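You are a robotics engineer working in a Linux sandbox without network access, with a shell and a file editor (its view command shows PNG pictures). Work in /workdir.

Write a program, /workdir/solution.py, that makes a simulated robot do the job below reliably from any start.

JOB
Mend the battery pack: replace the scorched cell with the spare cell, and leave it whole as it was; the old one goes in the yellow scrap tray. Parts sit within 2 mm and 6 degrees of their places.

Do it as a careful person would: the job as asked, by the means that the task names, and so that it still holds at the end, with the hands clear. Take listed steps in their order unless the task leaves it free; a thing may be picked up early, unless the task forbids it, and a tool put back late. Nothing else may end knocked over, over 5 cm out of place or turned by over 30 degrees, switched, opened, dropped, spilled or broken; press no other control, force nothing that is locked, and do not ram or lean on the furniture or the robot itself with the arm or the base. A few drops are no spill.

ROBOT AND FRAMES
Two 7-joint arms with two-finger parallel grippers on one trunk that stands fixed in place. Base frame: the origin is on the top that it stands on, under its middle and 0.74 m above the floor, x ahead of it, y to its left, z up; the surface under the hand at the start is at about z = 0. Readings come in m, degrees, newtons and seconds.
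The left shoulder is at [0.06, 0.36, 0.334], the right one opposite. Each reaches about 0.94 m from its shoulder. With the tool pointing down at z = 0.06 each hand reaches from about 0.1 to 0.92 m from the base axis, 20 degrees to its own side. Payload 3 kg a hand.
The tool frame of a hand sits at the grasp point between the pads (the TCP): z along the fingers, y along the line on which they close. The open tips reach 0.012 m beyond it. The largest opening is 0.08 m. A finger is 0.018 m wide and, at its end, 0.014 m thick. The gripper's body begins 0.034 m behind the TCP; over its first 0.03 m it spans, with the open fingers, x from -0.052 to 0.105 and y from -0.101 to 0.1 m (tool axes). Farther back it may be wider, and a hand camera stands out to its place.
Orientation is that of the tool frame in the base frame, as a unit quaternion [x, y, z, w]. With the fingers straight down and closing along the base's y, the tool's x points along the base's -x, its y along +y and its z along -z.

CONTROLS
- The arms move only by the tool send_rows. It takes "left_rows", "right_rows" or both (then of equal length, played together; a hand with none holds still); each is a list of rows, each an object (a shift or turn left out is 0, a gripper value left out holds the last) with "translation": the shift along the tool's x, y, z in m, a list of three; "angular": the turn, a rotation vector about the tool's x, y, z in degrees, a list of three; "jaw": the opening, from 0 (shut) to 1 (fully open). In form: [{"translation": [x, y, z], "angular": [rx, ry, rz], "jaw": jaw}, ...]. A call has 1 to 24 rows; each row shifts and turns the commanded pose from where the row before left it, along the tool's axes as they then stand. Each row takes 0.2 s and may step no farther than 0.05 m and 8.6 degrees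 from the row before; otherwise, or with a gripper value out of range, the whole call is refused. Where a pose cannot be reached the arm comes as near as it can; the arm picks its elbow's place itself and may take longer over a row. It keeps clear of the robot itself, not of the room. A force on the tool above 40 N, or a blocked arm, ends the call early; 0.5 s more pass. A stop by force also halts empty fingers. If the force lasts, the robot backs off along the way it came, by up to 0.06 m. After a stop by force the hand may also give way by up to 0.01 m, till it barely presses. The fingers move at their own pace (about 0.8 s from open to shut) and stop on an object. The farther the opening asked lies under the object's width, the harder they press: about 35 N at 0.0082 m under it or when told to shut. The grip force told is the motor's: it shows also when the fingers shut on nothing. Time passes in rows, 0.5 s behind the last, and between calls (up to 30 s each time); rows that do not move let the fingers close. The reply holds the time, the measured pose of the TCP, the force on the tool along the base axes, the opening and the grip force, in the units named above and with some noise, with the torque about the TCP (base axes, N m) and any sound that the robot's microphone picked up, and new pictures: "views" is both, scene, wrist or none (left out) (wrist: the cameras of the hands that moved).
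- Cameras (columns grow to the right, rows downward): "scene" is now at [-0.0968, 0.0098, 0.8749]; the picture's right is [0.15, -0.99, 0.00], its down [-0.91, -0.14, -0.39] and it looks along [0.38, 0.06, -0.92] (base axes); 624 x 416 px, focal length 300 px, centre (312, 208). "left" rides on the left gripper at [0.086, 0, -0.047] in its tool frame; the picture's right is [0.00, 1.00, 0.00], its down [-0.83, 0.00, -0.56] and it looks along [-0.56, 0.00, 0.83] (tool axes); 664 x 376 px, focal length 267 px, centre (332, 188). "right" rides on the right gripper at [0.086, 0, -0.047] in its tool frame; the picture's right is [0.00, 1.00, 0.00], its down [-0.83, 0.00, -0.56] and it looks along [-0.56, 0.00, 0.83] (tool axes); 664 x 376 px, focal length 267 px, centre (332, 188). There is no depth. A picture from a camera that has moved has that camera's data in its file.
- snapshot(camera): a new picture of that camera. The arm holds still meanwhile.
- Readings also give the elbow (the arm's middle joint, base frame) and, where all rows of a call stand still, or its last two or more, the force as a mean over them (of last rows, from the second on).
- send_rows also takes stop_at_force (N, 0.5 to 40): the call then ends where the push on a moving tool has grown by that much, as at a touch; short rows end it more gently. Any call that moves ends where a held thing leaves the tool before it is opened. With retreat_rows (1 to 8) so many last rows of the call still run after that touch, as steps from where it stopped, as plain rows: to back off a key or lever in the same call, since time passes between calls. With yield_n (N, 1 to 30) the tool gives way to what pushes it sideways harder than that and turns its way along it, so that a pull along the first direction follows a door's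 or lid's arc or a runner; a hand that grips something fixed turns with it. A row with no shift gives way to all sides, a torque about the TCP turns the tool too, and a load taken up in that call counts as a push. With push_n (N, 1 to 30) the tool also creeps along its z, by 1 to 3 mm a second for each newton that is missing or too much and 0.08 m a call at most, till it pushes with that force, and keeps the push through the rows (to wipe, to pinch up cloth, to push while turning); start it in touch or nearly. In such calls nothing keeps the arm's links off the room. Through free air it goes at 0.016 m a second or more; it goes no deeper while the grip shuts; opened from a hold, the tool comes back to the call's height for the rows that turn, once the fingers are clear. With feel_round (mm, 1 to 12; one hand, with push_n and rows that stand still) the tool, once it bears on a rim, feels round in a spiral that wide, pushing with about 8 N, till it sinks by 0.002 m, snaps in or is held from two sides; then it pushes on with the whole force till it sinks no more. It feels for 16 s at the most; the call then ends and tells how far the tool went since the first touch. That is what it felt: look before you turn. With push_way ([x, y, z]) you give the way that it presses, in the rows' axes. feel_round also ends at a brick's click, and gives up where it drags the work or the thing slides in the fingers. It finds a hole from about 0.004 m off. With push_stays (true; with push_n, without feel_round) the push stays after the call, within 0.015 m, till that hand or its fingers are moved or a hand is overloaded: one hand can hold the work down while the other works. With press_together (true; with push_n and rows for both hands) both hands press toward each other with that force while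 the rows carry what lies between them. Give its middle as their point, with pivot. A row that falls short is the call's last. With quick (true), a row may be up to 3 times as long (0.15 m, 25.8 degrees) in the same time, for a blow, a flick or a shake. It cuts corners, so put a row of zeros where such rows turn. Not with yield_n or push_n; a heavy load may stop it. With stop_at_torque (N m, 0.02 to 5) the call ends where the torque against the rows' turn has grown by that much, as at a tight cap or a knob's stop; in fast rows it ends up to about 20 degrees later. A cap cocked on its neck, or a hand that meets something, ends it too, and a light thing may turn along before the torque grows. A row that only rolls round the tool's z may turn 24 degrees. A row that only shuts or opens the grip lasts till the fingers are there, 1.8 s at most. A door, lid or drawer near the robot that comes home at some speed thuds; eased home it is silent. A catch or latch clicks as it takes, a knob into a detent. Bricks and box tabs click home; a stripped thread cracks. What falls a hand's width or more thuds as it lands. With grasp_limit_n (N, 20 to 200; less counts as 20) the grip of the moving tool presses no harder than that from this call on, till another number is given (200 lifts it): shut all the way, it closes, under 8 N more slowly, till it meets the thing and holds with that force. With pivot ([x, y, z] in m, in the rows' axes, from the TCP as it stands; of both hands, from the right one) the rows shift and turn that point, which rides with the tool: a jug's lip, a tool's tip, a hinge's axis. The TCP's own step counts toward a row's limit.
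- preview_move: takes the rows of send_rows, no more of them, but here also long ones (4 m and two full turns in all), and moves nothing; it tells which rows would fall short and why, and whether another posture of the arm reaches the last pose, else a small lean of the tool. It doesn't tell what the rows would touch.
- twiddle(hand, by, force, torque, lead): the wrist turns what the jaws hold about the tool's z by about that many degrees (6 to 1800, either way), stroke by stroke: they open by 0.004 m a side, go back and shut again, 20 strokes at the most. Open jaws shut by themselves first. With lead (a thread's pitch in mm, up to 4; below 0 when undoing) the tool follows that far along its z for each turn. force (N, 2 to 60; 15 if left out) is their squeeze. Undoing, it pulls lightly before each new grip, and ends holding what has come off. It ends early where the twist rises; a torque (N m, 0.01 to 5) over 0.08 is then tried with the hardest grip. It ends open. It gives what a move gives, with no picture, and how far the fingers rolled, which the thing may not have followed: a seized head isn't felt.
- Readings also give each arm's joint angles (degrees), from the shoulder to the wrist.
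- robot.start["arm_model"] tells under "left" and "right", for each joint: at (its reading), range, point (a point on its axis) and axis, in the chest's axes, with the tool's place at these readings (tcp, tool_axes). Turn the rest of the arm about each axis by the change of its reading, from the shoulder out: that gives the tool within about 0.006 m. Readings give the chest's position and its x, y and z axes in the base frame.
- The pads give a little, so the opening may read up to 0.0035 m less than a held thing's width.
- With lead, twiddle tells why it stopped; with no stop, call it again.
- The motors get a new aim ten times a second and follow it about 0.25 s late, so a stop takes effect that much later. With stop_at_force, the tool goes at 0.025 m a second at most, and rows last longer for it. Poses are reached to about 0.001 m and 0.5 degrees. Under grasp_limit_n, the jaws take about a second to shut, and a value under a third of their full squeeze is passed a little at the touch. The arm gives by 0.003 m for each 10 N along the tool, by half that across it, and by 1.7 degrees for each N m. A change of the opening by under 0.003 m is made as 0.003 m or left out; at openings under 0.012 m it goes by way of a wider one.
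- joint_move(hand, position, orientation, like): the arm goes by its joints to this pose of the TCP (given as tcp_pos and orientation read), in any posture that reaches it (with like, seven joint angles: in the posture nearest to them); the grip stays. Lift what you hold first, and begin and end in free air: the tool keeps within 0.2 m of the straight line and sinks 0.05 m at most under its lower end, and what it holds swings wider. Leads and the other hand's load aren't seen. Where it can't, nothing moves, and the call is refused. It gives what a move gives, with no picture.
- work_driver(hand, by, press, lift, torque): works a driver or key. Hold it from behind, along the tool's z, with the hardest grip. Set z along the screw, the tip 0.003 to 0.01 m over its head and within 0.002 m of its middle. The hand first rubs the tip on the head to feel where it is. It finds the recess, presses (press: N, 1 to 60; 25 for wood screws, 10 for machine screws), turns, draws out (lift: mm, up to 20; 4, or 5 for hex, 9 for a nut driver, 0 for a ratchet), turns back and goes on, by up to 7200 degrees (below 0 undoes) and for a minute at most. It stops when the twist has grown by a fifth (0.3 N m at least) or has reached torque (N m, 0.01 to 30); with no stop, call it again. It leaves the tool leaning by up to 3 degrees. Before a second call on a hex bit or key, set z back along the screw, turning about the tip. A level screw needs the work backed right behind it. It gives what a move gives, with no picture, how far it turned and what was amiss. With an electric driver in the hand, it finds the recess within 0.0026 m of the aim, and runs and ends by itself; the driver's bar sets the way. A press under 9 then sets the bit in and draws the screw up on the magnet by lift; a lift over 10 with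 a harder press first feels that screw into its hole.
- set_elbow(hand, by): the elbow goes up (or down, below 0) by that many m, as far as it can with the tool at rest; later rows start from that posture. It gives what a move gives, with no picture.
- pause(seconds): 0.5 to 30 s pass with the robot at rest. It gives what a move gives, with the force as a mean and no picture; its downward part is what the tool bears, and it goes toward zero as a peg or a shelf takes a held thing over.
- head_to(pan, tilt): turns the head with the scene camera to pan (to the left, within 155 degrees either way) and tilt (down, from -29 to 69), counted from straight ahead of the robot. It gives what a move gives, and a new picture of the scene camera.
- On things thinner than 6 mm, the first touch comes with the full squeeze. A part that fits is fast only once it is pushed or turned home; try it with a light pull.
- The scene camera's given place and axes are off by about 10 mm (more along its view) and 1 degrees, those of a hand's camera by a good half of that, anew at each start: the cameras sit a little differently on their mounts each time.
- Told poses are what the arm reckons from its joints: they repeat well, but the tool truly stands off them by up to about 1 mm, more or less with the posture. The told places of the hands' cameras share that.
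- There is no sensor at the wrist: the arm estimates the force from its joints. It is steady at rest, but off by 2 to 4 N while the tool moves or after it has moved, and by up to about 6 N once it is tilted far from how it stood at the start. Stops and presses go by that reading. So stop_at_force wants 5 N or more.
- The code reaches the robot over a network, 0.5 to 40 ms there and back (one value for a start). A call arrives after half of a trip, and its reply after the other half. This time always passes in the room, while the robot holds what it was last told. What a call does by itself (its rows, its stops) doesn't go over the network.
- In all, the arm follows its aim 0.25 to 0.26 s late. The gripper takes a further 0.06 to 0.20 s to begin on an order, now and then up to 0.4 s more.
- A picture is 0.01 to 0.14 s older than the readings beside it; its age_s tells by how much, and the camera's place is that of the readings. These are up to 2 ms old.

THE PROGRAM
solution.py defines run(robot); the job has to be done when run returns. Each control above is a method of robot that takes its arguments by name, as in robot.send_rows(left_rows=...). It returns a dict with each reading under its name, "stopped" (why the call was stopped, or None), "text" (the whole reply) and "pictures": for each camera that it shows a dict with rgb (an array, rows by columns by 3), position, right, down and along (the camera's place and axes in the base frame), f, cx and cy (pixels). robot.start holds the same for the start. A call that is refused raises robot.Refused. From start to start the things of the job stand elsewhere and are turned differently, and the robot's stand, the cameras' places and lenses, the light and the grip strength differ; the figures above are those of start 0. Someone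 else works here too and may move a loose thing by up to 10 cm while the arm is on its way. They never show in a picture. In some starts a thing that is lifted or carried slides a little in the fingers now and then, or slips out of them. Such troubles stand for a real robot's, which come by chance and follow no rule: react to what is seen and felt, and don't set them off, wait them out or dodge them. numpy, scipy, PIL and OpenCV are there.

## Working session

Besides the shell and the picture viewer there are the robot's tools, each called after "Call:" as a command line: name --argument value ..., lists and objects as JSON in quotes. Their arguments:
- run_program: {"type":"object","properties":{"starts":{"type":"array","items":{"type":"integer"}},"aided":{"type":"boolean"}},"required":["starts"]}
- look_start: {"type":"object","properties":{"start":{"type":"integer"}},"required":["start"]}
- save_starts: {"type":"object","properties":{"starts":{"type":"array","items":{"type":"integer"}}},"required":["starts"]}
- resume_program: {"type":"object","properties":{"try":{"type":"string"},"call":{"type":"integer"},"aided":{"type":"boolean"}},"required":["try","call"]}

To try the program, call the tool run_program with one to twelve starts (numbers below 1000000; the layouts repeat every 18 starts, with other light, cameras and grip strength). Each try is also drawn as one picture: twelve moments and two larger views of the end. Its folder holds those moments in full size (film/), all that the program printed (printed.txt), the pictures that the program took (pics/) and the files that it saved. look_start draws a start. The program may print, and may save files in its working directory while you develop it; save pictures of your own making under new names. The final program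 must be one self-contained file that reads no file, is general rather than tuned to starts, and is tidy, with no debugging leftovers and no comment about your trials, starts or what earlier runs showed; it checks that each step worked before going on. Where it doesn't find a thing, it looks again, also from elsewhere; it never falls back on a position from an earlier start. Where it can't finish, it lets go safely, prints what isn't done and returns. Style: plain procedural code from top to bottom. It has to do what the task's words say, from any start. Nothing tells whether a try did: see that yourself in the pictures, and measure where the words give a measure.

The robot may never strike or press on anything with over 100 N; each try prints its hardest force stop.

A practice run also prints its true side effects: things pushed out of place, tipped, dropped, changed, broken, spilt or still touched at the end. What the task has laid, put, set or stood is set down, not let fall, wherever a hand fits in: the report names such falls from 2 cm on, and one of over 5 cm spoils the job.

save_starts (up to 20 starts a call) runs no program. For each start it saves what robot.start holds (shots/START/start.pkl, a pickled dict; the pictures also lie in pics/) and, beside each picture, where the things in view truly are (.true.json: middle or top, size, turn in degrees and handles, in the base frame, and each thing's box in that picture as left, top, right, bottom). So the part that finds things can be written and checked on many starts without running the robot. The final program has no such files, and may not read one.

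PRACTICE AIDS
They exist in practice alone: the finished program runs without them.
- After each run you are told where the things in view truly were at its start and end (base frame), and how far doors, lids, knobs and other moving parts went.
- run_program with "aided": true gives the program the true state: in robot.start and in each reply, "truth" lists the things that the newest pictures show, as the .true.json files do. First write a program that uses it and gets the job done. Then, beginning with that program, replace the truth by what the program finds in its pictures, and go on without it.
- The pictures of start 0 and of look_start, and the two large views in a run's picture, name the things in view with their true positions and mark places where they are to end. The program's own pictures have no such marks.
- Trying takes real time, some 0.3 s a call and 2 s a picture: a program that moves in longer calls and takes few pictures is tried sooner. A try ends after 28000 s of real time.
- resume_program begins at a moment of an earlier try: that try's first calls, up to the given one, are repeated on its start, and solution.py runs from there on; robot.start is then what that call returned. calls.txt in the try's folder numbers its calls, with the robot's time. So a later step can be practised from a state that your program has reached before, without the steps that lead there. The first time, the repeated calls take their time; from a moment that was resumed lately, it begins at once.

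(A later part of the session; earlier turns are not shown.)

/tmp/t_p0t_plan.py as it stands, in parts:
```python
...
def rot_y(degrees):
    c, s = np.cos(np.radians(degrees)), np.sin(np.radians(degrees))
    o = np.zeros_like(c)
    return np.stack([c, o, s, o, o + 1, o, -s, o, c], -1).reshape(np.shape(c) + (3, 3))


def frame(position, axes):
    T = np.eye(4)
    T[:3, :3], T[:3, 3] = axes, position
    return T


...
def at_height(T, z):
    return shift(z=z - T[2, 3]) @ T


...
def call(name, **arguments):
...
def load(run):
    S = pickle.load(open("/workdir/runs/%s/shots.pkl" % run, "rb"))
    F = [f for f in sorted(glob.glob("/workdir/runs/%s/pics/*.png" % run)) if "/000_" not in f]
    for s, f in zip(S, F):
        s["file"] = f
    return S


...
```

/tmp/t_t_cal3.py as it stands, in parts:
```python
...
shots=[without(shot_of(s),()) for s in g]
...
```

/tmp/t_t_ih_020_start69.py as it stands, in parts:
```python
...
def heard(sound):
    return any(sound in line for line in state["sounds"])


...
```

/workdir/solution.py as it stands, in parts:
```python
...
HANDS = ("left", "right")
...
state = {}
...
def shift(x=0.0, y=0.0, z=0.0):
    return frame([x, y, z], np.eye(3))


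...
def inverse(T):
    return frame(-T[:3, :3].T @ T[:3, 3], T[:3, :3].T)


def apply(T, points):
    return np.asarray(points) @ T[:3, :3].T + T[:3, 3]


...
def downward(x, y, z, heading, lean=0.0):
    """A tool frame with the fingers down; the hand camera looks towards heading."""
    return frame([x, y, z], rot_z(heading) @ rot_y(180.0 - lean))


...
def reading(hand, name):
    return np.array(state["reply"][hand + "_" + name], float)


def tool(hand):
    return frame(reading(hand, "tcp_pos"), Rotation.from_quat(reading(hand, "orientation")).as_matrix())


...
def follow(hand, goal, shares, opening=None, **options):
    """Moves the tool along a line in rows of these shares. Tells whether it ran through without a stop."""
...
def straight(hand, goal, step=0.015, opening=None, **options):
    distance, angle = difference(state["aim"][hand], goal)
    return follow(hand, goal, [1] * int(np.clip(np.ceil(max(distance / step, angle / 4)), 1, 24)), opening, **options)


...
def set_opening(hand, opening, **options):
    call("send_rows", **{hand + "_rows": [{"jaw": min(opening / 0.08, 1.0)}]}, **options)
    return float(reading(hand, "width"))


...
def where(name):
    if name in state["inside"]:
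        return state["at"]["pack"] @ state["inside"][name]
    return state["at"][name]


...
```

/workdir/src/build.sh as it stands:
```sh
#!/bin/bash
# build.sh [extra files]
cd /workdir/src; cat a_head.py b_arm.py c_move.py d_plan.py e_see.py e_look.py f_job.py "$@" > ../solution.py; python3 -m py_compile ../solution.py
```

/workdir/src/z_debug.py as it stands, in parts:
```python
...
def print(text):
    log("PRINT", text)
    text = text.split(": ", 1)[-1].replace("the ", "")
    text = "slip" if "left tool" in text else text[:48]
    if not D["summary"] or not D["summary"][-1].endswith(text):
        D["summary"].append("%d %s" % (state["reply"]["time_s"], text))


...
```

```bash
cd /workdir/src; ./build.sh z_debug.py; wc -l ../solution.py; grep -n "not in" -B12 ../runs/034_start93/log.txt | cut -c1-200 | head -60
```

```text
1860 ../solution.py
5-[  10.0] survey -> <> 
6-[  30.6] calibrate right -> None [3.6 -1.4 4.7 | 0.1 0.2 0.6] err [-0.3 -0.8 -0.5 | 0.0 0.0 0.2] tilt 0
7-[  51.8] calibrate left -> None [2.2 -2.1 -8.0 | 0.0 -0.2 0.4] err [-0.4 -0.2 -0.5 | 0.0 0.0 -0.0] tilt 0
8-[  58.0] find_leaflet #11 -> True (0.4900 0.1150 0.0000 -102.5)
9-[  58.0] see #11 right survey : pack s0.65 r0.99 (0.1786 0.1439 0.0000 -81.8)  err [-0.1 -1.4 -0.5 | 0.0 0.0 0.2] tilt 0  
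10-[  58.0] see #11 right survey : spare s0.73 r0.98 (0.1956 -0.0757 0.0000 177.5)  err [1.4 -0.2 0.0 | 0.0 0.0 0.5] tilt 0  
11-[  58.0] see #11 right survey : tray s0.59 (0.3450 0.1175 0.0000 -164.6)  err [1.1 0.2 -0.5 | 0.0 0.0 -1.6] tilt 0  
12-[  58.0] survey -> <> 
13-[  58.0] pick right pack (0.0000 0.0000 0.0225 -20.0)
14-[  67.2] see #12 right hover : pack s0.46 r0.69 r0.68 (0.1794 0.1437 0.0000 -81.7) d [0.3 0.7 0.0 | 0.0 0.0 0.1] err [0.2 -0.7 -0.5 | 0.0 0.0 0.3] tilt 0  
15-[  69.0] see #13 right take_hold : pack s0.38 r0.77 r0.77 (0.1792 0.1432 0.0000 -81.7) d [0.5 -0.3 0.0 | 0.0 0.0 -0.0] err [0.6 -0.9 -0.5 | 0.0 0.0 0.3] tilt 0  
16-[  73.0] feel right (0.1792 0.1432 0.0225 -101.7) 8.0000 0.0030 -> 0.0000 [-1.4  1.7  0.4]
17:[  74.6] PRINT While about to take the cover off: the pack is not in the right hand.
--
32-[ 116.7] held #18 right carry_and_look : pack r0.82 d [0.1 0.4 -0.1 | 0.0 -0.0 -0.0] err [0.4 -0.9 -0.2 | 0.0 0.2 0.3] tilt 0  
33-[ 121.4] feel right (0.3505 -0.0796 0.0235 -87.9) -> 0.0000 [-0.3  1.2 -2.5]
34-[ 132.0] see #19 left hover : pack s0.64 r0.88 (0.3489 -0.0800 0.0000 -87.8) d [-0.5 -1.0 0.0 | 0.0 0.0 -0.2] err [-0.0 -1.1 -0.5 | 0.0 0.0 0.2] tilt 0  
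35-[ 133.7] see #20 left take_hold : pack s0.65 r0.43 r0.43 (0.3489 -0.0813 -0.0004 -87.8) d [1.3 -0.1 -0.4 | 0.0 -0.0 0.0] err [1.2 -1.2 -0.9 | 0.0 -0.0 0.2] tilt 0  NOT FOUND
36-[ 137.6] feel left (0.3443 0.0413 0.0220 -87.8) 8.0000 0.0030 -> 0.0000 [-1.2  1.8  3.2]
37-[ 139.3] take_hold left pack (-0.1214 0.0000 0.0220 0.0) -> None 0.0337 32.0 N at (0.3446 0.0413 0.0225 -88.0)
38-[ 144.2] see #21 right hover : pack s0.40 r0.97 (0.3487 -0.0795 0.0000 -87.8) d [-0.5 -0.2 0.0 | 0.0 0.0 0.0] err [-0.5 -1.3 -0.5 | 0.0 0.0 0.2] tilt 0  
39-[ 145.5] see #22 right take_hold : pack s0.37 r0.90 (0.3485 -0.0794 0.0000 -87.8) d [-0.1 -0.1 0.0 | 0.0 0.0 0.0] err [-0.6 -1.4 -0.5 | 0.0 0.0 0.2] tilt 0  
40-[ 149.0] feel right (0.3477 -0.0574 0.0250 92.2) 8.0000 0.0030 -> 0.0000 [-1.3  1.  -0.4]
41-[ 150.6] take_hold right pack (-0.0220 0.0000 0.0250 -180.0) 0.0650 False -> None 0.0337 31.8 N at (0.3478 -0.0572 0.0245 92.0)
42-[ 153.6]    >> send_rows heard: pop
43-[ 163.4] DROP cover lift (0.3486 -0.0792 0.0331 -87.7) rel (-0.0002 0.0000 0.0331 0.1)
44:[ 164.3] PRINT While about to take the cover off: the cover is not in the right hand.
--
94-[ 280.8] held #43 left carry_and_look : spare r0.62 r0.80 r0.82 r0.28 r0.21 r0.84 r0.42 r0.77 r0.21 r0.04 d [0.2 -0.2 0.0 | 0.0 -0.0 0.3] err [1.4 -1.0 -0.1 | 0.2 -0.1 -0.2] tilt 56  
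95-[ 280.8] see #43 left carry_and_look : pack s0.30 r0.81 (0.3466 -0.0806 0.0000 -88.2) d [1.1 -0.1 0.0 | 0.0 0.0 0.1] err [0.5 -0.5 -0.5 | 0.0 0.0 -0.2] tilt 0  
96-[ 288.2] feel left (0.3472 -0.0800 0.0208 -88.5) -> 0.0000 [-0.8  0.1  0.2]
97-[ 288.2] lay_in True [-0.3 0.6 2.8 | 0.0 0.0 -0.2] [-0.8  0.1  0.2]
98-[ 291.5] see #44 left fit : pack s0.60 r0.87 (0.3464 -0.0792 0.0000 -88.2) d [-1.4 -0.2 0.0 | 0.0 0.0 -0.0] err [-0.8 -0.6 -0.5 | 0.0 0.0 -0.2] tilt 0  
99-[ 291.5] sits_right #44 spare True s0.60 r0.87 r0.77 (0.3469 -0.0788 0.0030 -88.6) err [-0.2 -1.1 -0.0 | 0.0 0.0 -0.6] tilt 54
100-[ 291.5] pick left board (0.0000 0.0000 0.0132 0.0)
101-[ 294.8] see #45 left hover : board s0.64 r0.93 (0.2301 0.0408 0.0000 -87.9) d [-0.6 -0.4 0.0 | 0.0 0.0 -0.1] err [0.2 -0.9 -0.5 | 0.0 0.0 0.1] tilt 0  
102-[ 296.4] see #46 left take_hold : board s0.63 r0.98 (0.2305 0.0402 0.0000 -87.9) d [0.6 0.4 0.0 | 0.0 0.0 0.0] err [0.8 -0.5 -0.5 | 0.0 0.0 0.1] tilt 0  
103-[ 300.7] feel left (0.2305 0.0402 0.0132 -87.9) 8.0000 0.0030 -> 0.0000 [1.1 2.4 2.5]
104-[ 301.8] take_hold left board (0.0000 0.0000 0.0132 0.0) -> None 0.0149 31.9 N at (0.2311 0.0403 0.0121 -88.2)
105-[ 305.5] DROP board lift (0.2297 0.0403 0.0256 -87.9) rel (-0.1230 -0.1129 0.0256 0.3)
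106:[ 306.6] PRINT While about to put the board back: the board is not in the left hand.
```

Call:
run_program --starts '[111,113,99,100,101,103,104,105]' --aided true

```text
start 111: the program ran to its end; ended at 347 s after 232 calls; force stops 0; side effects: none; picture: runs/038_start111/film.png
truly, at the start (base frame, m): battery pack shell middle [0.18, 0.144, 0.016], turned -82.0 degrees; spare cell middle [0.197, -0.076, 0.009], turned 177.0 degrees; pack cover middle [0.18, 0.144, 0.02], turned -82.0 degrees; scrap top [0.346, 0.118, 0.004], turned -163.0 degrees; leaflet middle [0.586, 0.096, 0.133], turned -104.0 degrees; yellow scrap tray middle [0.346, 0.118, 0.013], turned -163.0 degrees; spare cell rest middle [0.278, -0.115, 0.003], turned -90.0 degrees
truly, at the end (base frame, m): battery pack shell middle [0.18, 0.144, 0.016], turned -92.0 degrees; spare cell middle [0.181, 0.145, 0.012], turned -92.0 degrees; lithium cell middle [0.178, 0.072, 0.012], turned -92.0 degrees; pack cover middle [0.18, 0.144, 0.02], turned -92.0 degrees; scorched cell middle [0.345, 0.118, 0.013], turned -165.0 degrees; scrap top [0.346, 0.118, 0.004], turned -163.0 degrees
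222 slip | 249 spare slid | 343 The pack is mended.

start 113: the program ran to its end; ended at 280 s after 183 calls; force stops 0; side effects: none; picture: runs/038_start113/film.png
truly, at the start (base frame, m): battery pack shell middle [0.197, 0.001, 0.016], turned -111.0 degrees; spare cell middle [0.162, -0.201, 0.009], turned -158.0 degrees; pack cover middle [0.197, 0.001, 0.02], turned -111.0 degrees; scrap top [0.314, 0.262, 0.004], turned -92.0 degrees; leaflet middle [0.587, -0.042, 0.133], turned -78.0 degrees; yellow scrap tray middle [0.314, 0.262, 0.013], turned -92.0 degrees; spare cell rest middle [0.278, -0.215, 0.003], turned -90.0 degrees
truly, at the end (base frame, m): battery pack shell middle [0.228, -0.004, 0.016], turned -111.0 degrees; lithium cell middle [0.254, 0.063, 0.012], turned -111.0 degrees; spare cell middle [0.228, -0.005, 0.012], turned -111.0 degrees; lithium cell middle [0.203, -0.071, 0.012], turned -111.0 degrees; protection board middle [0.228, -0.004, 0.025], turned -111.0 degrees; pack cover middle [0.228, -0.004, 0.02], turned -111.0 degrees; scorched cell middle [0.313, 0.266, 0.013], turned -92.0 degrees; scrap top [0.314, 0.262, 0.004], turned -92.0 degrees
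274 The pack is mended.

start 99: the program ran to its end; ended at 326 s after 216 calls; force stops 0; side effects: none; picture: runs/038_start99/film.png
truly, at the start (base frame, m): battery pack shell middle [0.343, 0.071, 0.016], turned -102.0 degrees; spare cell middle [0.195, -0.075, 0.009], turned 122.0 degrees; pack cover middle [0.343, 0.071, 0.02], turned -102.0 degrees; scrap top [0.287, 0.311, 0.004], turned -87.0 degrees; leaflet middle [0.522, 0.1, 0.133], turned -94.0 degrees; yellow scrap tray middle [0.287, 0.311, 0.013], turned -87.0 degrees; spare cell rest middle [0.278, -0.165, 0.003], turned -90.0 degrees
truly, at the end (base frame, m): battery pack shell middle [0.319, 0.076, 0.016], turned -102.0 degrees; pack cover middle [0.319, 0.076, 0.02], turned -102.0 degrees; scorched cell middle [0.29, 0.293, 0.013], turned -88.0 degrees; scrap top [0.287, 0.311, 0.004], turned -87.0 degrees
312 pack slid | 322 The pack is mended.

start 100: the program ran to its end; ended at 322 s after 201 calls; force stops 0; side effects: none; picture: runs/038_start100/film.png
truly, at the start (base frame, m): battery pack shell middle [0.144, 0.029, 0.016], turned -108.0 degrees; spare cell middle [0.301, 0.091, 0.009], turned -134.0 degrees; pack cover middle [0.144, 0.029, 0.02], turned -108.0 degrees; scrap top [0.311, -0.064, 0.004], turned -77.0 degrees; leaflet middle [0.518, 0.101, 0.133], turned -90.0 degrees; yellow scrap tray middle [0.311, -0.064, 0.013], turned -77.0 degrees; spare cell rest middle [0.278, -0.215, 0.003], turned -90.0 degrees
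truly, at the end (base frame, m): battery pack shell middle [0.159, 0.036, 0.016], turned -108.0 degrees; pack cover middle [0.159, 0.036, 0.02], turned -108.0 degrees; scorched cell middle [0.308, -0.062, 0.013], turned -77.0 degrees; scrap top [0.311, -0.064, 0.004], turned -77.0 degrees
318 The pack is mended.

start 101: the program ran to its end; ended at 304 s after 199 calls; force stops 0; side effects: none; picture: runs/038_start101/film.png
truly, at the start (base frame, m): battery pack shell middle [0.171, 0.087, 0.016], turned -115.0 degrees; spare cell middle [0.291, -0.034, 0.009], turned 119.0 degrees; pack cover middle [0.171, 0.087, 0.02], turned -115.0 degrees; scrap top [0.316, 0.196, 0.004], turned -95.0 degrees; leaflet middle [0.602, 0.145, 0.133], turned -85.0 degrees
truly, at the end (base frame, m): battery pack shell middle [0.172, 0.089, 0.016], turned -115.0 degrees; spare cell middle [0.171, 0.089, 0.012], turned -115.0 degrees; pack cover middle [0.172, 0.089, 0.02], turned -115.0 degrees; scorched cell middle [0.318, 0.197, 0.013], turned -94.0 degrees; scrap top [0.316, 0.196, 0.004], turned -95.0 degrees
300 The pack is mended.

start 103: the program ran to its end; ended at 353 s after 215 calls; force stops 0; side effects: none; picture: runs/038_start103/film.png
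truly, at the start (base frame, m): battery pack shell middle [0.201, 0.1, 0.016], turned -102.0 degrees; spare cell middle [0.181, -0.101, 0.009], turned 155.0 degrees; pack cover middle [0.201, 0.1, 0.02], turned -102.0 degrees; scrap top [0.382, 0.089, 0.004], turned 146.0 degrees; leaflet middle [0.616, 0.066, 0.133], turned -92.0 degrees; yellow scrap tray middle [0.382, 0.089, 0.013], turned 146.0 degrees; spare cell rest middle [0.278, -0.115, 0.003], turned -90.0 degrees
truly, at the end (base frame, m): battery pack shell middle [0.229, 0.098, 0.016], turned -102.0 degrees; spare cell middle [0.229, 0.099, 0.012], turned -102.0 degrees; lithium cell middle [0.214, 0.028, 0.012], turned -102.0 degrees; protection board middle [0.23, 0.099, 0.025], turned -102.0 degrees; pack cover middle [0.229, 0.098, 0.02], turned -102.0 degrees; scorched cell middle [0.376, 0.082, 0.013], turned -35.0 degrees; scrap top [0.382, 0.089, 0.004], turned 146.0 degrees
206 slip | 347 The pack is mended.

start 104: the program ran to its end; ended at 322 s after 208 calls; force stops 0; side effects: none; picture: runs/038_start104/film.png
truly, at the start (base frame, m): battery pack shell middle [0.177, 0.094, 0.016], turned -94.0 degrees; spare cell middle [0.312, 0.16, 0.009], turned 164.0 degrees; pack cover middle [0.177, 0.094, 0.02], turned -94.0 degrees; scrap top [0.231, 0.347, 0.004], turned -85.0 degrees; leaflet middle [0.522, 0.143, 0.133], turned -74.0 degrees; yellow scrap tray middle [0.231, 0.347, 0.013], turned -85.0 degrees; spare cell rest middle [0.228, -0.115, 0.003], turned -90.0 degrees
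truly, at the end (base frame, m): battery pack shell middle [0.209, 0.081, 0.016], turned -94.0 degrees; lithium cell middle [0.204, 0.009, 0.012], turned -94.0 degrees; protection board middle [0.21, 0.081, 0.025], turned -94.0 degrees; pack cover middle [0.209, 0.081, 0.02], turned -94.0 degrees; scorched cell middle [0.238, 0.324, 0.013], turned 7.0 degrees; scrap top [0.231, 0.347, 0.004], turned -85.0 degrees
201 spare moved | 201 spare has moved. | 236 spare slid | 316 The pack is mended.

start 105: the program ran to its end; ended at 291 s after 198 calls; force stops 0; side effects: none; picture: runs/038_start105/film.png
truly, at the start (base frame, m): battery pack shell middle [0.339, -0.033, 0.016], turned -101.0 degrees; pack cover middle [0.339, -0.033, 0.02], turned -101.0 degrees; scrap top [0.193, 0.176, 0.004], turned -85.0 degrees; leaflet middle [0.514, -0.013, 0.133], turned -90.0 degrees
truly, at the end (base frame, m): battery pack shell middle [0.309, -0.037, 0.016], turned -81.0 degrees; lithium cell middle [0.297, 0.034, 0.012], turned -81.0 degrees; spare cell middle [0.308, -0.036, 0.012], turned -81.0 degrees; lithium cell middle [0.32, -0.108, 0.012], turned -81.0 degrees; protection board middle [0.309, -0.037, 0.025], turned -81.0 degrees; pack cover middle [0.309, -0.037, 0.02], turned -81.0 degrees; scrap top [0.193, 0.176, 0.004], turned -85.0 degrees
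287 The pack is mended.
```

```bash
cd /workdir/src; cat x_re3.py; sed -n 1,60p ../runs/034_start92/log.txt | cut -c1-170 | tail -42; sed -n 84,92p ../runs/034_start92/calls.txt
```

```text
import pickle
def run(robot):
    state.clear()
    S = pickle.load(open("/workdir/runs/034_start94/shots.pkl", "rb"))
    state.update(S[-1]["state"])
    state.update(robot=robot, reply=robot.start, chance=np.random.default_rng(0), margin=0.003)
    state["aim"] = {hand: tool(hand) for hand in HANDS}
    K = where("pack")
    def say(tag):
        R = K[:3, :3].T
        print(tag, "P", (R @ reading(puller, "force")).round(0), (R @ reading(puller, "ft_torque")).round(1), "H", (R @ reading(holder, "force")).round(0), (R @ reading(holder, "ft_torque")).round(1), state["latched"], state["reply"]["stopped"] or "")
    if MODE == "near":
        plan = None
        for p in ((0.04, 25, 10), (0.035, 25, 10), (0.03, 25, 10), (0.03, 20, 10), (0.022, 14, 10)):
            plan = plan or plan_pull(K, [p])
            print(p, plan is not None)
        holder, hold, pull = plan
        puller = OTHER[holder]
        take_hold(holder, "pack", hold)
        take_hold(puller, "pack", pull, 0.065, False)
        print(apply(inverse(K), tool(holder)[:3, 3]), apply(inverse(K), tool(puller)[:3, 3]))
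        base, hb = state["aim"][puller], state["aim"][holder]
        follow(holder, shift(z=-0.011) @ hb, [1] * 5); say("down")
        for i in range(1, 9):
            follow(puller, shift(z=0.002 * i) @ base, [1, 1]); say("pull%d %.4f" % (i, tool(puller)[2, 3]))
            if not state["latched"]:
                return
        straight(puller, base, 0.003)
        straight(holder, hb, 0.003)
        for h in (puller, holder):
            set_opening(h, 0.046); rise(h, 0.085); park(h)
    for holder in HANDS:
        puller = OTHER[holder]
        end = flat(0, 0, 0, 0 if holder == "right" else 180)
        hold, pull = end @ downward(0.12, 0, 0.022, 180), end @ downward(-0.1085, 0, 0.024, 0)
        if posture(holder, K @ hold, (0, 0.06)) is not None and posture(puller, K @ pull, (0, 0.06)) is not None:
            break
    take_hold(holder, "pack", hold)
    take_hold(puller, "pack", pull, 0.065, False)
    K = where("pack") @ end
    print(apply(inverse(K), tool(holder)[:3, 3]), apply(inverse(K), tool(puller)[:3, 3]))
    base, hb = state["aim"][puller], state["aim"][holder]
    follow(holder, shift(z=-0.003) @ hb, [1] * 3); say("down")
    at = (-0.1085, 0, 0.022)
    for i in range(1, 9):
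        follow(puller, K @ shift(*at) @ twist(np.array([0, 0, 0, 0, -np.radians(2 * i), 0])) @ inverse(K @ shift(*at)) @ base, [1, 1]); say("pitch%d" % i)
        if not state["latched"]:
            return
MODE = "near"
[  79.0] feel left (0.2456 0.0922 0.0250 -128.5) 8.0000 0.0030 -> 0.0000 [1.4 0.1 0.3]
[  80.4] take_hold left pack (0.0000 0.0000 0.0250 0.0) 0.0650 False -> None 0.0335 42.5 N at (0.2453 0.0923 0.0248 -128.6)
[  83.4]    >> send_rows heard: pop
[  91.9] DROPS {('cover', 'out'): np.str_('lift'), ('board', 'in'): np.str_('near')}
[  95.2] DROP cover lift (0.2456 0.0926 0.0272 -128.3) rel (-0.0003 -0.0002 0.0272 0.2)
[  96.0]    >> send_rows heard: snap
[  96.0]    >> send_rows stopped in row 2 (left hand): the held thing left the tool
[  96.0] PRINT While about to take the cover off: the cover could not be lifted (stopped in row 2 (left hand): the held thing left the tool; the commanded pose is now the
[  96.0] recover
[ 107.1] find_leaflet #16 -> True (0.4200 0.1400 0.0000 -79.8)
[ 107.1] see #16 right survey : pack s0.68 r0.99 (0.2388 0.0972 0.0000 -129.6)  err [1.3 -1.8 -0.5 | 0.0 0.0 0.4] tilt 0  
[ 107.1] see #16 right survey : spare s0.71 r0.91 (0.2253 -0.0809 0.0000 -92.2)  err [0.0 -2.7 0.0 | 0.0 0.0 -0.2] tilt 0  
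[ 107.1] see #16 right survey : tray s0.76 (0.2350 0.3000 0.0000 -79.0)    
[ 107.1] survey -> <> 
[ 111.1] see #17 right hover : pack s0.56 r0.96 r0.96 (0.2406 0.0963 0.0000 -129.7) d [-0.4 1.9 0.0 | 0.0 0.0 -0.1] err [0.8 0.1 -0.5 | 0.0 0.0 0.3] tilt 0  
[ 112.8] see #18 right take_hold : pack s0.24 r0.14 r0.82 (0.2407 0.0963 0.0000 -129.7) d [-0.1 0.1 0.0 | 0.0 0.0 0.1] err [0.7 0.2 -0.5 | 0.0 0.0 0.3] tilt 0  
[ 116.6] feel right (0.1641 0.0039 0.0220 50.3) 8.0000 0.0030 -> 0.0000 [ 1.8  0.2 -1.2]
[ 118.2] take_hold right pack (0.1200 0.0000 0.0220 -180.0) -> None 0.0335 43.0 N at (0.1639 0.0042 0.0225 50.1)
[ 123.0] see #19 left hover : pack s0.47 r0.94 (0.2412 0.0950 0.0000 -130.5) d [0.7 1.2 0.0 | 0.0 0.0 -0.8] err [1.4 1.5 -0.5 | 0.0 0.0 -0.5] tilt 0  
[ 124.2] see #20 left take_hold : pack s0.41 r0.96 (0.2413 0.0949 0.0000 -130.5) d [-0.1 0.1 0.0 | 0.0 0.0 -0.0] err [1.4 1.6 -0.5 | 0.0 0.0 -0.5] tilt 0  
[ 127.7] feel left (0.2413 0.0949 0.0250 -130.5) 8.0000 0.0030 -> 0.0000 [2.2 0.4 0.2]
[ 129.4] take_hold left pack (0.0000 0.0000 0.0250 0.0) 0.0650 False -> None 0.0335 42.5 N at (0.2413 0.0953 0.0249 -130.6)
[ 142.5] PRINT While about to take the cover off: the cover does not come off.
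[ 142.5] recover
[ 156.2] find_leaflet #21 -> True (0.4200 0.1400 0.0000 -79.8)
[ 156.2] see #21 right survey : pack s0.69 r1.00 (0.2403 0.0969 0.0000 -129.9)  err [1.2 -1.2 -0.5 | 0.0 0.0 0.1] tilt 0  
[ 156.2] see #21 right survey : spare s0.73 r0.91 (0.2257 -0.0813 0.0000 -92.2)  err [0.4 -2.3 0.0 | 0.0 0.0 -0.2] tilt 0  
[ 156.2] see #21 right survey : tray s0.76 (0.2350 0.3000 0.0000 -79.0)    
[ 156.2] survey -> <> 
[ 160.2] see #22 right hover : pack s0.56 r0.97 r0.97 (0.2420 0.0962 0.0000 -130.1) d [-0.5 1.7 0.0 | 0.0 0.0 -0.1] err [0.6 0.5 -0.5 | 0.0 0.0 -0.1] tilt 0  
[ 162.0] see #23 right take_hold : pack s0.24 r0.16 r0.91 (0.2419 0.0963 0.0000 -130.0) d [0.0 -0.1 0.0 | 0.0 0.0 0.0] err [0.6 0.4 -0.5 | 0.0 0.0 -0.0] tilt 0  
[ 165.8] feel right (0.1647 0.0044 0.0220 50.0) 8.0000 0.0030 -> 0.0000 [ 1.1  1.1 -1.9]
[ 167.3] take_hold right pack (0.1200 0.0000 0.0220 -180.0) -> None 0.0335 43.0 N at (0.1653 0.0045 0.0228 50.1)
[ 171.9] see #24 left hover : pack s0.46 r0.94 (0.2420 0.0950 0.0000 -130.6) d [0.9 0.9 0.0 | 0.0 0.0 -0.6] err [1.6 1.3 -0.5 | 0.0 0.0 -0.6] tilt 0  
[ 173.2] see #25 left take_hold : pack s0.41 r0.96 (0.2423 0.0949 0.0000 -130.5) d [-0.1 0.3 0.0 | 0.0 0.0 0.1] err [1.4 1.6 -0.5 | 0.0 0.0 -0.5] tilt 0  
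[ 176.8] feel left (0.2423 0.0949 0.0250 -130.5) 8.0000 0.0030 -> 0.0000 [1.5 0.3 0.9]
[ 178.4] take_hold left pack (0.0000 0.0000 0.0250 0.0) 0.0650 False -> None 0.0335 42.7 N at (0.2418 0.0951 0.0250 -130.5)
[ 191.6] PRINT While about to take the cover off: the cover does not come off.
[ 191.6] recover
[ 205.2] find_leaflet #26 -> True (0.4200 0.1400 0.0000 -80.6)
[ 205.2] see #26 right survey : pack s0.70 r1.00 (0.2406 0.0969 0.0000 -130.2)  err [1.6 -1.8 -0.5 | 0.0 0.0 -0.2] tilt 0  
[ 205.2] see #26 right survey : spare s0.72 r0.91 (0.2251 -0.0813 0.0000 -92.2)  err [0.4 -2.9 0.0 | 0.0 0.0 -0.2] tilt 0  
84 124.2 s send_rows
85 124.2 s snapshot
86 125.2 s send_rows
87 127.7 s send_rows
88 129.4 s send_rows
89 130.5 s send_rows
90 131.4 s send_rows
91 132.3 s send_rows
92 133.2 s send_rows
```

```bash
cd /workdir; grep -n "pop" -B8 -A3 runs/026_start81/log.txt | tail -24 | cut -c1-190; grep -l "pop" runs/*/log.txt | while read f; do n=$(grep -c "heard.*pop" $f); [ $n -gt 1 ] && echo $f $n; done
```

```text
10-[  57.1] see #11 right survey : spare s0.71 r0.88 (0.1940 -0.0733 0.0000 122.1)  err [2.0 -0.0 0.0 | 0.0 0.0 0.1] tilt 0  
11-[  57.1] see #11 right survey : tray s0.72 (0.2850 0.3125 0.0000 -90.0)    
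12-[  57.1] survey -> <> 
13-[  57.1] pick right pack (0.0200 0.0000 0.0150 0.0)
14-[  66.0] see #12 right hover : pack s0.49 r0.94 (0.3427 0.0724 0.0000 -101.6) d [0.5 0.4 0.0 | 0.0 0.0 0.1] err [-1.3 -0.6 -0.5 | 0.0 0.0 0.4] tilt 0  
15-[  67.6] see #13 right take_hold : pack s0.43 r1.00 (0.3425 0.0719 0.0000 -101.6) d [0.6 -0.1 0.0 | 0.0 0.0 0.1] err [-0.7 -0.7 -0.5 | 0.0 0.0 0.4] tilt 0  
16-[  71.9] feel right (0.3385 0.0523 0.0150 -101.6) 8.0000 0.0030 -> 0.0000 [-1.2 -1.2  0.9]
17-[  73.0] take_hold right pack (0.0200 0.0000 0.0150 0.0) -> None 0.0336 35.6 N at (0.3384 0.0520 0.0151 -101.6)
18:[  75.3]    >> send_rows heard: pop
19-[  75.3] held #14 right lift : pack r0.64 d [0.0 -1.4 -0.2 | 0.0 -0.0 -0.2] err [-0.5 -1.5 -0.2 | 0.0 -0.0 0.2] tilt 0  
20-[  75.3] set_down right pack (0.3300 0.0800 0.0000 -101.7)
21-[  76.3] held #15 right carry_and_look : pack r0.74 d [0.1 -0.2 -0.2 | -0.0 -0.0 -0.0] err [-0.8 -1.1 -0.1 | 0.0 -0.1 0.2] tilt 0  
```

```bash
cd /workdir/src; cat > x_re4.py <<'EOF'

import pickle
def run(robot):
    state.clear()
    S = pickle.load(open("/workdir/runs/034_start92/shots.pkl", "rb"))
    state.update(S[20]["state"])
    state.update(robot=robot, reply=robot.start, chance=np.random.default_rng(0), margin=0.003)
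    state["aim"] = {hand: tool(hand) for hand in HANDS}
    holder, puller = "right", "left"
    K = where("pack")
    def say(tag):
        R = K[:3, :3].T
        print(tag, "P", (R @ reading(puller, "force")).round(0), (R @ reading(puller, "ft_torque")).round(1), "H", (R @ reading(holder, "force")).round(0), (R @ reading(holder, "ft_torque")).round(2), state["latched"], state["reply"]["stopped"] or "")
    print(apply(inverse(K), tool(holder)[:3, 3]), apply(inverse(K), tool(puller)[:3, 3]))
    set_opening(puller, 0.046)
    set_opening(holder, 0.046)
    straight(puller, K @ downward(-0.03, 0, 0.025, 0), 0.005)
    base = K @ downward(X, 0, 0.022, 180, -4)
    straight(holder, base, 0.005)
    set_opening(puller, 0.0)
    set_opening(holder, 0.0); say("closed %.4f" % reading(holder, "width"))
    pb = state["aim"][puller]
    for i in range(1, 7):
        follow(holder, K @ downward(X, 0, 0.022, 180, -4 + 2 * i), [1, 1]); say("pitch%d" % i)
        if not state["latched"]:
            return
    for i in range(1, 6):
        follow(puller, shift(z=0.002 * i) @ pb, [1, 1]); say("pull%d" % i)
        if not state["latched"]:
            return
X = 0.1083
EOF
./build.sh x_re4.py; python3 - <<'EOF'
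import numpy as np,sys
sys.path.insert(0,'/workdir')
import solution as s
for lean in (0,10):
    T=s.downward(0.108,0,0.022,180,lean); print(lean, s.apply(T,s.CAMERA).round(3), s.apply(T,(0,0,-0.1)).round(3))
EOF
```

```text
0 [ 0.194 -0.     0.069] [ 0.108 -0.     0.122]
10 [ 0.201 -0.     0.053] [ 0.125 -0.     0.12 ]
```

Call:
resume_program --try "034_start92" --call 88

```text
start 92: the program ran to its end; ended at 147 s after 17 calls; force stops 0; side effects: pk shell is still touched; pk cover is still touched; picture: runs/039_start92/film.png
truly, at the start (base frame, m): battery pack shell middle [0.246, 0.094, 0.016], turned -128.0 degrees; spare cell middle [0.228, -0.081, 0.009], turned -92.0 degrees; pack cover middle [0.246, 0.094, 0.02], turned -128.0 degrees; scrap top [0.238, 0.299, 0.004], turned -78.0 degrees; leaflet middle [0.516, 0.156, 0.133], turned -80.0 degrees; yellow scrap tray middle [0.238, 0.299, 0.013], turned -78.0 degrees; spare cell rest middle [0.278, -0.115, 0.003], turned -90.0 degrees
truly, at the end (base frame, m): battery pack shell middle [0.243, 0.097, 0.022], turned -130.0 degrees; spare cell middle [0.228, -0.081, 0.009], turned -92.0 degrees; pack cover middle [0.243, 0.097, 0.027], turned -130.0 degrees; spare cell rest middle [0.278, -0.115, 0.003], turned -90.0 degrees; yellow scrap tray middle [0.238, 0.299, 0.013], turned -78.0 degrees; leaflet middle [0.516, 0.156, 0.133], turned -80.0 degrees
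[0.11917082 0.00021802 0.0226    ] [-0.00030449 -0.00016759  0.0249    ]
closed 0.0338 P [-0.  1. -0.] [-0.3 -0.5 -0.2] H [-1.  2. -2.] [ 0.15 -0.1  -0.1 ] True 
pitch1 P [-1.  2.  1.] [-0.2 -0.2 -0.2] H [-0.  3. -2.] [-0.13 -0.66 -0.12] True 
pitch2 P [-2.  2.  2.] [-0.2 -0.2 -0.2] H [ 1.  2. -3.] [ 0.06 -0.76 -0.08] True 
pitch3 P [-2.  2.  2.] [-0.1 -0.1 -0.2] H [-2.  1. -3.] [-0.04 -0.68 -0.07] True 
pitch4 P [-2.  2.  1.] [-0.4 -0.2 -0.1] H [ 2.  2. -3.] [ 0.07 -0.62  0.04] True 
pitch5 P [-2.  2.  2.] [-0.3 -0.2 -0.2] H [ 1.  1. -2.] [ 0.05 -0.71  0.04] True 
pitch6 P [-2.  2.  2.] [-0.2 -0.3 -0.2] H [ 1.  2. -2.] [ 0.03 -0.46  0.11] True 
pull1 P [-5.  0. -3.] [ 0.2  0.1 -0.3] H [ 2.  1. -2.] [-0.31 -0.34  0.04] True 
pull2 P [-4.  0. -5.] [ 0.1  0.3 -0.2] H [ 1.  1. -0.] [-0.18 -0.22  0.01] True 
pull3 P [-3.  1. -7.] [-0.2  0.2 -0.2] H [1. 1. 2.] [-0.03  0.12 -0.05] True 
pull4 P [-3.  1. -9.] [-0.3  0.3 -0.1] H [1. 1. 3.] [ 0.03  0.32 -0.05] True 
pull5 P [ -2.   0. -10.] [-0.1  0.4 -0.2] H [1. 1. 4.] [-0.04  0.34 -0.04] True
```

```bash
cd /workdir; for f in runs/*/log.txt; do grep -A2 "DROP cover" $f | grep -v "^--" | awk -v f=$f '/DROP cover/{if(l)print l; l=f" "$0; next} /snap/{l=l" SNAP"} END{if(l)print l}' | sed 's/runs\///; s/\/log.txt//; s/(.*) rel//' ; done | cut -c1-120; echo; echo real slips; for f in runs/*/log.txt; do grep -q "DROPS" $f || grep -H "PRINT.*\(left the tool\|is not in the\)" $f | sed 's/runs\///; s/\/log.txt//; s/PRINT While about to//' | cut -c1-130; done; for f in runs/*/log.txt; do grep -q "DROPS" $f || echo $f; done | wc -l
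```

```text
034_start91 [ 103.0] DROP cover near  (-0.0169 -0.0071 0.0397 -0.1)
034_start92 [  95.2] DROP cover lift  (-0.0003 -0.0002 0.0272 0.2) SNAP
034_start93 [ 163.4] DROP cover lift  (-0.0002 0.0000 0.0331 0.1)
034_start94 [ 388.8] DROP cover lift  (0.3565 0.0641 0.0313 -19.8) SNAP
034_start96 [  98.4] DROP cover near  (0.0158 0.0338 0.0399 -0.0)
034_start97 [  93.8] DROP cover near  (0.0119 -0.0061 0.0419 0.1)

real slips
026_start83:[ 203.4]  put the spare cell in: the spare could not be lifted (stopped in row 9 (right hand): the held thing left the
026_start85:[ 282.6]  snap the cover on: the cover could not be lifted (stopped in row 7 (right hand): the held thing left the too
031_start81:[ 214.3]  put the spare cell in: the spare could not be lifted (stopped in row 8 (left hand): the held thing left the 
031_start82:[ 243.2]  put the board back: the board could not be lifted (stopped in row 9 (right hand): the held thing left the to
031_start83:[  78.5]  take the cover off: the right arm did not get through (stopped (right hand): the held thing left the tool; t
031_start83:[ 288.4]  snap the cover on: the right arm did not get through (stopped (right hand): the held thing left the tool; th
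031_start95:[ 342.6]  snap the cover on: the left arm did not get through (stopped in row 4 (left hand): the held thing left the t
038_start103:[ 206.9]  put the spare cell in: the left arm did not get through (stopped (left hand): the held thing left the tool;
038_start103:[ 233.9]  put the spare cell in: the spare could not be lifted (stopped in row 5 (right hand): the held thing left th
038_start111:[ 222.4]  put the spare cell in: the spare could not be lifted (stopped in row 8 (right hand): the held thing left th
59
```

```bash
cd /workdir/src; awk '$2>80 && $2<97' ../runs/034_start92/calls.txt; python3 - <<'EOF'
import pickle
S=pickle.load(open("/workdir/runs/034_start92/shots.pkl","rb"))
for i,s in enumerate(S[:18]): print(i,s["tag"],round(s["time"],1),s["held"])
EOF
```

```text
51 80.4 s send_rows
52 81.5 s send_rows
53 82.5 s send_rows
54 83.4 s send_rows
55 84.3 s send_rows
56 85.2 s send_rows
57 87.1 s send_rows
58 88.8 s joint_move
59 91.9 s joint_move
60 92.8 s send_rows
61 94.2 s send_rows
62 95.2 s send_rows
63 96.0 s send_rows
0 survey 8.3 {}
1 calibrate 16.9 {}
2 calibrate 19.4 {}
3 calibrate 22.9 {}
4 calibrate 26.4 {}
5 calibrate 29.6 {}
6 calibrate 39.9 {}
7 calibrate 43.1 {}
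8 calibrate 45.5 {}
9 calibrate 47.7 {}
10 calibrate 51.0 {}
11 survey 58.1 {}
12 hover 62.2 {}
13 take_hold 64.1 {}
14 hover 74.1 {}
15 take_hold 75.5 {}
16 survey 107.1 {}
17 hover 111.1 {}
```

```bash
cd /workdir/src; cat > x_fall.py <<'EOF'

import pickle
def run(robot):
    state.clear()
    S = pickle.load(open("/workdir/runs/034_start92/shots.pkl", "rb"))
    state.update(S[15]["state"])
    state.update(robot=robot, reply=robot.start, chance=np.random.default_rng(0), margin=0.003, latched=False)
    state["aim"] = {hand: tool(hand) for hand in HANDS}
    K = where("pack")
    hand = "left"
    base = at_height(tool(hand), 0.025)
    out = []
    for h in HS:
        goal = K @ frame((0, 0, h / 1000), rot_y(PITCH)) @ inverse(K @ shift(z=0.008)) @ base
        straight(hand, shift(z=0.008) @ base, 0.005)
        straight(hand, goal, 0.005)
        w = float(reading(hand, "width"))
        set_opening(hand, 0.042)
        call("pause", seconds=0.5)
        out.append("%d:%s(%.0f)" % (h, "SNAP" if state["latched"] else "-", w * 1000))
        if state["latched"]:
            break
        straight(hand, shift(z=0.001) @ base, 0.005)
        set_opening(hand, 0.0)
    print(PITCH, " ".join(out))
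PITCH, HS = 0, [16, 20, 24, 30, 34, 38, 22, 26, 32, 36, 40, 28]
EOF
./build.sh x_fall.py
```

```text
(no output)
```

Call:
resume_program --try "034_start92" --call 59

```text
start 92: the program ran to its end; ended at 176 s after 72 calls; force stops 0; side effects: pk cover is still touched; picture: runs/040_start92/film.png
truly, at the start (base frame, m): battery pack shell middle [0.246, 0.094, 0.016], turned -128.0 degrees; spare cell middle [0.228, -0.081, 0.009], turned -92.0 degrees; pack cover middle [0.246, 0.094, 0.02], turned -128.0 degrees; scrap top [0.238, 0.299, 0.004], turned -78.0 degrees; leaflet middle [0.516, 0.156, 0.133], turned -80.0 degrees; yellow scrap tray middle [0.238, 0.299, 0.013], turned -78.0 degrees; spare cell rest middle [0.278, -0.115, 0.003], turned -90.0 degrees
truly, at the end (base frame, m): battery pack shell middle [0.246, 0.094, 0.016], turned -128.0 degrees; spare cell middle [0.228, -0.081, 0.009], turned -92.0 degrees; pack cover middle [0.246, 0.094, 0.021], turned -128.0 degrees; yellow scrap tray middle [0.238, 0.299, 0.013], turned -78.0 degrees; spare cell rest middle [0.278, -0.115, 0.003], turned -90.0 degrees; leaflet middle [0.516, 0.156, 0.133], turned -80.0 degrees
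0 16:-(34) 20:-(34) 24:-(34) 30:-(34) 34:-(34) 38:-(34) 22:-(34) 26:-(34) 32:-(34) 36:-(34) 40:-(34) 28:-(34)
```

```bash
cd /workdir/src; cat t_plan.py par.sh t.sh; nproc; python3 - <<'EOF'
import json,glob
for k in range(18):
    fs=glob.glob(f"/workdir/shots/{k}/pics/*.true.json")+glob.glob(f"/workdir/shots/{k}/*.true.json")
    d={}
    for f in fs:
        j=json.load(open(f))
        for t in (j if isinstance(j,list) else j.get("things",[])):
            d[t["name"]]=t
    print(k," | ".join("%s %.2f %.2f %.0f"%(n[:6],*t["centre"][:2],t["yaw"]) for n,t in sorted(d.items()) if n in("battery pack shell","spare cell","yellow scrap tray","leaflet","spare cell rest")))
EOF
```

```text
import json,time,pickle
np.set_printoptions(suppress=True,linewidth=200,precision=3)
def P(T): return '(%.3f %.3f %.0f)'%(T[0,3],T[1,3],wrap(yaw_of(T)))
for i in range(int(sys.argv[1]),18,int(sys.argv[2])):
    L=json.load(open(f'../shots/{i}/pics/000_scene.true.json'))['things']
    state['reply']=pickle.load(open(f'../shots/{i}/start.pkl','rb'))
    T={t['name']:t for t in L if t['name']!='leaflet' or t['centre'][1]>-0.4}
    F=lambda n:flat(*T[n].get('centre',T[n].get('top'))[:2],0,T[n]['yaw'])
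    state['leaflet']=F('leaflet')@shift(y=-0.0965); state['bay']=None; state['failed']=[]; state['any grip']=False
    state['inside']={'cover':0}; state['at']={'pack':F('battery pack shell'),'spare':F('spare cell'),'tray':F('scrap')}
    state['clutter']=np.vstack([spread(F('leaflet'),(0.21,0.0965),0.012)]+([spread(F('spare cell rest'),(0.038,0.018))] if 'spare cell rest' in T else []))
    t=time.time(); pack=state['at']['pack']; out=f'{i} {P(pack)}'
    def levers(pack):
        o=''
        for p in PULLS:
            r=best_plan(lambda:plan_pull(pack,[p]))
            o+=str(MARGINS.index(state['margin'])) if r else '-'
        return o
    out+=' '+levers(pack)
    state['margin']=MARGINS[2]
    if not workable(pack):
        planner=lambda: plan_move('pack',pack,work_spots(pack))
        hand,grip,pack=best_plan(planner,'x',STANDARDS[1:]); state['at']['pack']=pack; out+=f' there {state["margin"]} {state["any grip"]} along {grip[0,3]}'
        back=best_plan(lambda: plan_move('pack',pack,[F('battery pack shell')])); out+=f' back {state["margin"]} {state["any grip"]} {back is not None}'; best_plan(planner,'x',STANDARDS[1:]) if 0 else 0
        out+=f' -> {P(pack)} by {hand} '+levers(pack)
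    print(out,round(time.time()-t,1))
#!/bin/bash
# runs a test in two halves
f=$1; for k in 0 1; do cp $f p$k$f; ./t.sh p$k$f $k 2 > /tmp/o$k 2>&1 & done; wait; sort -n /tmp/o[01]; rm p[01]$f
#!/bin/bash
cd /workdir/src; f=$1; shift; cat a_head.py b_arm.py c_move.py d_plan.py e_see.py e_look.py t_data.py $f > /tmp/t_$f; OMP_NUM_THREADS=1 python3 /tmp/t_$f "$@"
2
0 batter 0.28 0.01 -53 | leafle 0.53 0.06 -91 | spare  0.21 -0.27 174 | spare  0.28 -0.17 -90 | yellow 0.28 0.25 -52
1 batter 0.27 -0.02 -131 | leafle 0.51 -0.05 -95 | spare  0.23 -0.30 -157 | spare  0.28 -0.21 -90
2 batter 0.25 0.09 -128 | leafle 0.52 0.16 -80 | spare  0.23 -0.08 -92 | spare  0.28 -0.12 -90 | yellow 0.24 0.30 -78
3 batter 0.18 0.14 -82 | leafle 0.59 0.10 -104 | spare  0.20 -0.08 177 | spare  0.28 -0.12 -90 | yellow 0.35 0.12 -163
4 batter 0.28 0.08 -96 | leafle 0.51 0.08 -93 | spare  0.17 -0.09 15 | spare  0.28 -0.12 -90 | yellow 0.21 0.31 -97
5 batter 0.20 0.00 -111 | leafle 0.59 -0.04 -78 | spare  0.16 -0.20 -158 | yellow 0.31 0.26 -92
6 batter 0.28 -0.03 -123 | leafle 0.58 -0.07 -87 | spare  0.22 -0.35 -172 | spare  0.19 -0.24 -72 | yellow 0.35 0.18 -90
7 batter 0.36 0.07 -100 | leafle 0.57 -0.06 -100 | spare  0.36 -0.13 -23 | spare  0.28 -0.21 -90
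8 batter 0.29 0.03 -93 | leafle 0.58 -0.01 -92 | spare  0.14 0.03 176 | yellow 0.39 0.30 -52
9 batter 0.34 0.07 -102 | leafle 0.52 0.10 -94 | spare  0.20 -0.07 122 | spare  0.28 -0.17 -90 | yellow 0.29 0.31 -87
10 batter 0.14 0.03 -108 | leafle 0.52 0.10 -90 | spare  0.30 0.09 -134 | spare  0.28 -0.21 -90 | yellow 0.31 -0.06 -77
11 batter 0.17 0.09 -115 | leafle 0.60 0.14 -85 | spare  0.29 -0.03 119 | spare  0.28 -0.12 -90 | yellow 0.32 0.20 -95
12 batter 0.28 0.08 -113 | leafle 0.52 0.22 -94 | spare  0.21 -0.21 -153 | spare  0.28 -0.12 -90 | yellow 0.31 0.34 -73
13 batter 0.20 0.10 -102 | leafle 0.62 0.07 -92 | spare  0.18 -0.10 155 | spare  0.28 -0.12 -90 | yellow 0.38 0.09 146
14 batter 0.18 0.09 -94 | leafle 0.52 0.14 -74 | spare  0.31 0.16 164 | yellow 0.23 0.35 -85
15 batter 0.34 -0.03 -101 | leafle 0.51 -0.01 -90 | spare  0.23 -0.01 113 | spare  0.23 -0.12 -90
16 batter 0.29 -0.02 -109 | leafle 0.52 0.08 -94 | spare  0.16 -0.13 -138
17 batter 0.31 0.04 -155 | leafle 0.58 0.15 -82 | spare  0.20 -0.19 -163 | spare  0.28 -0.12 -90 | yellow 0.34 0.25 -69
```

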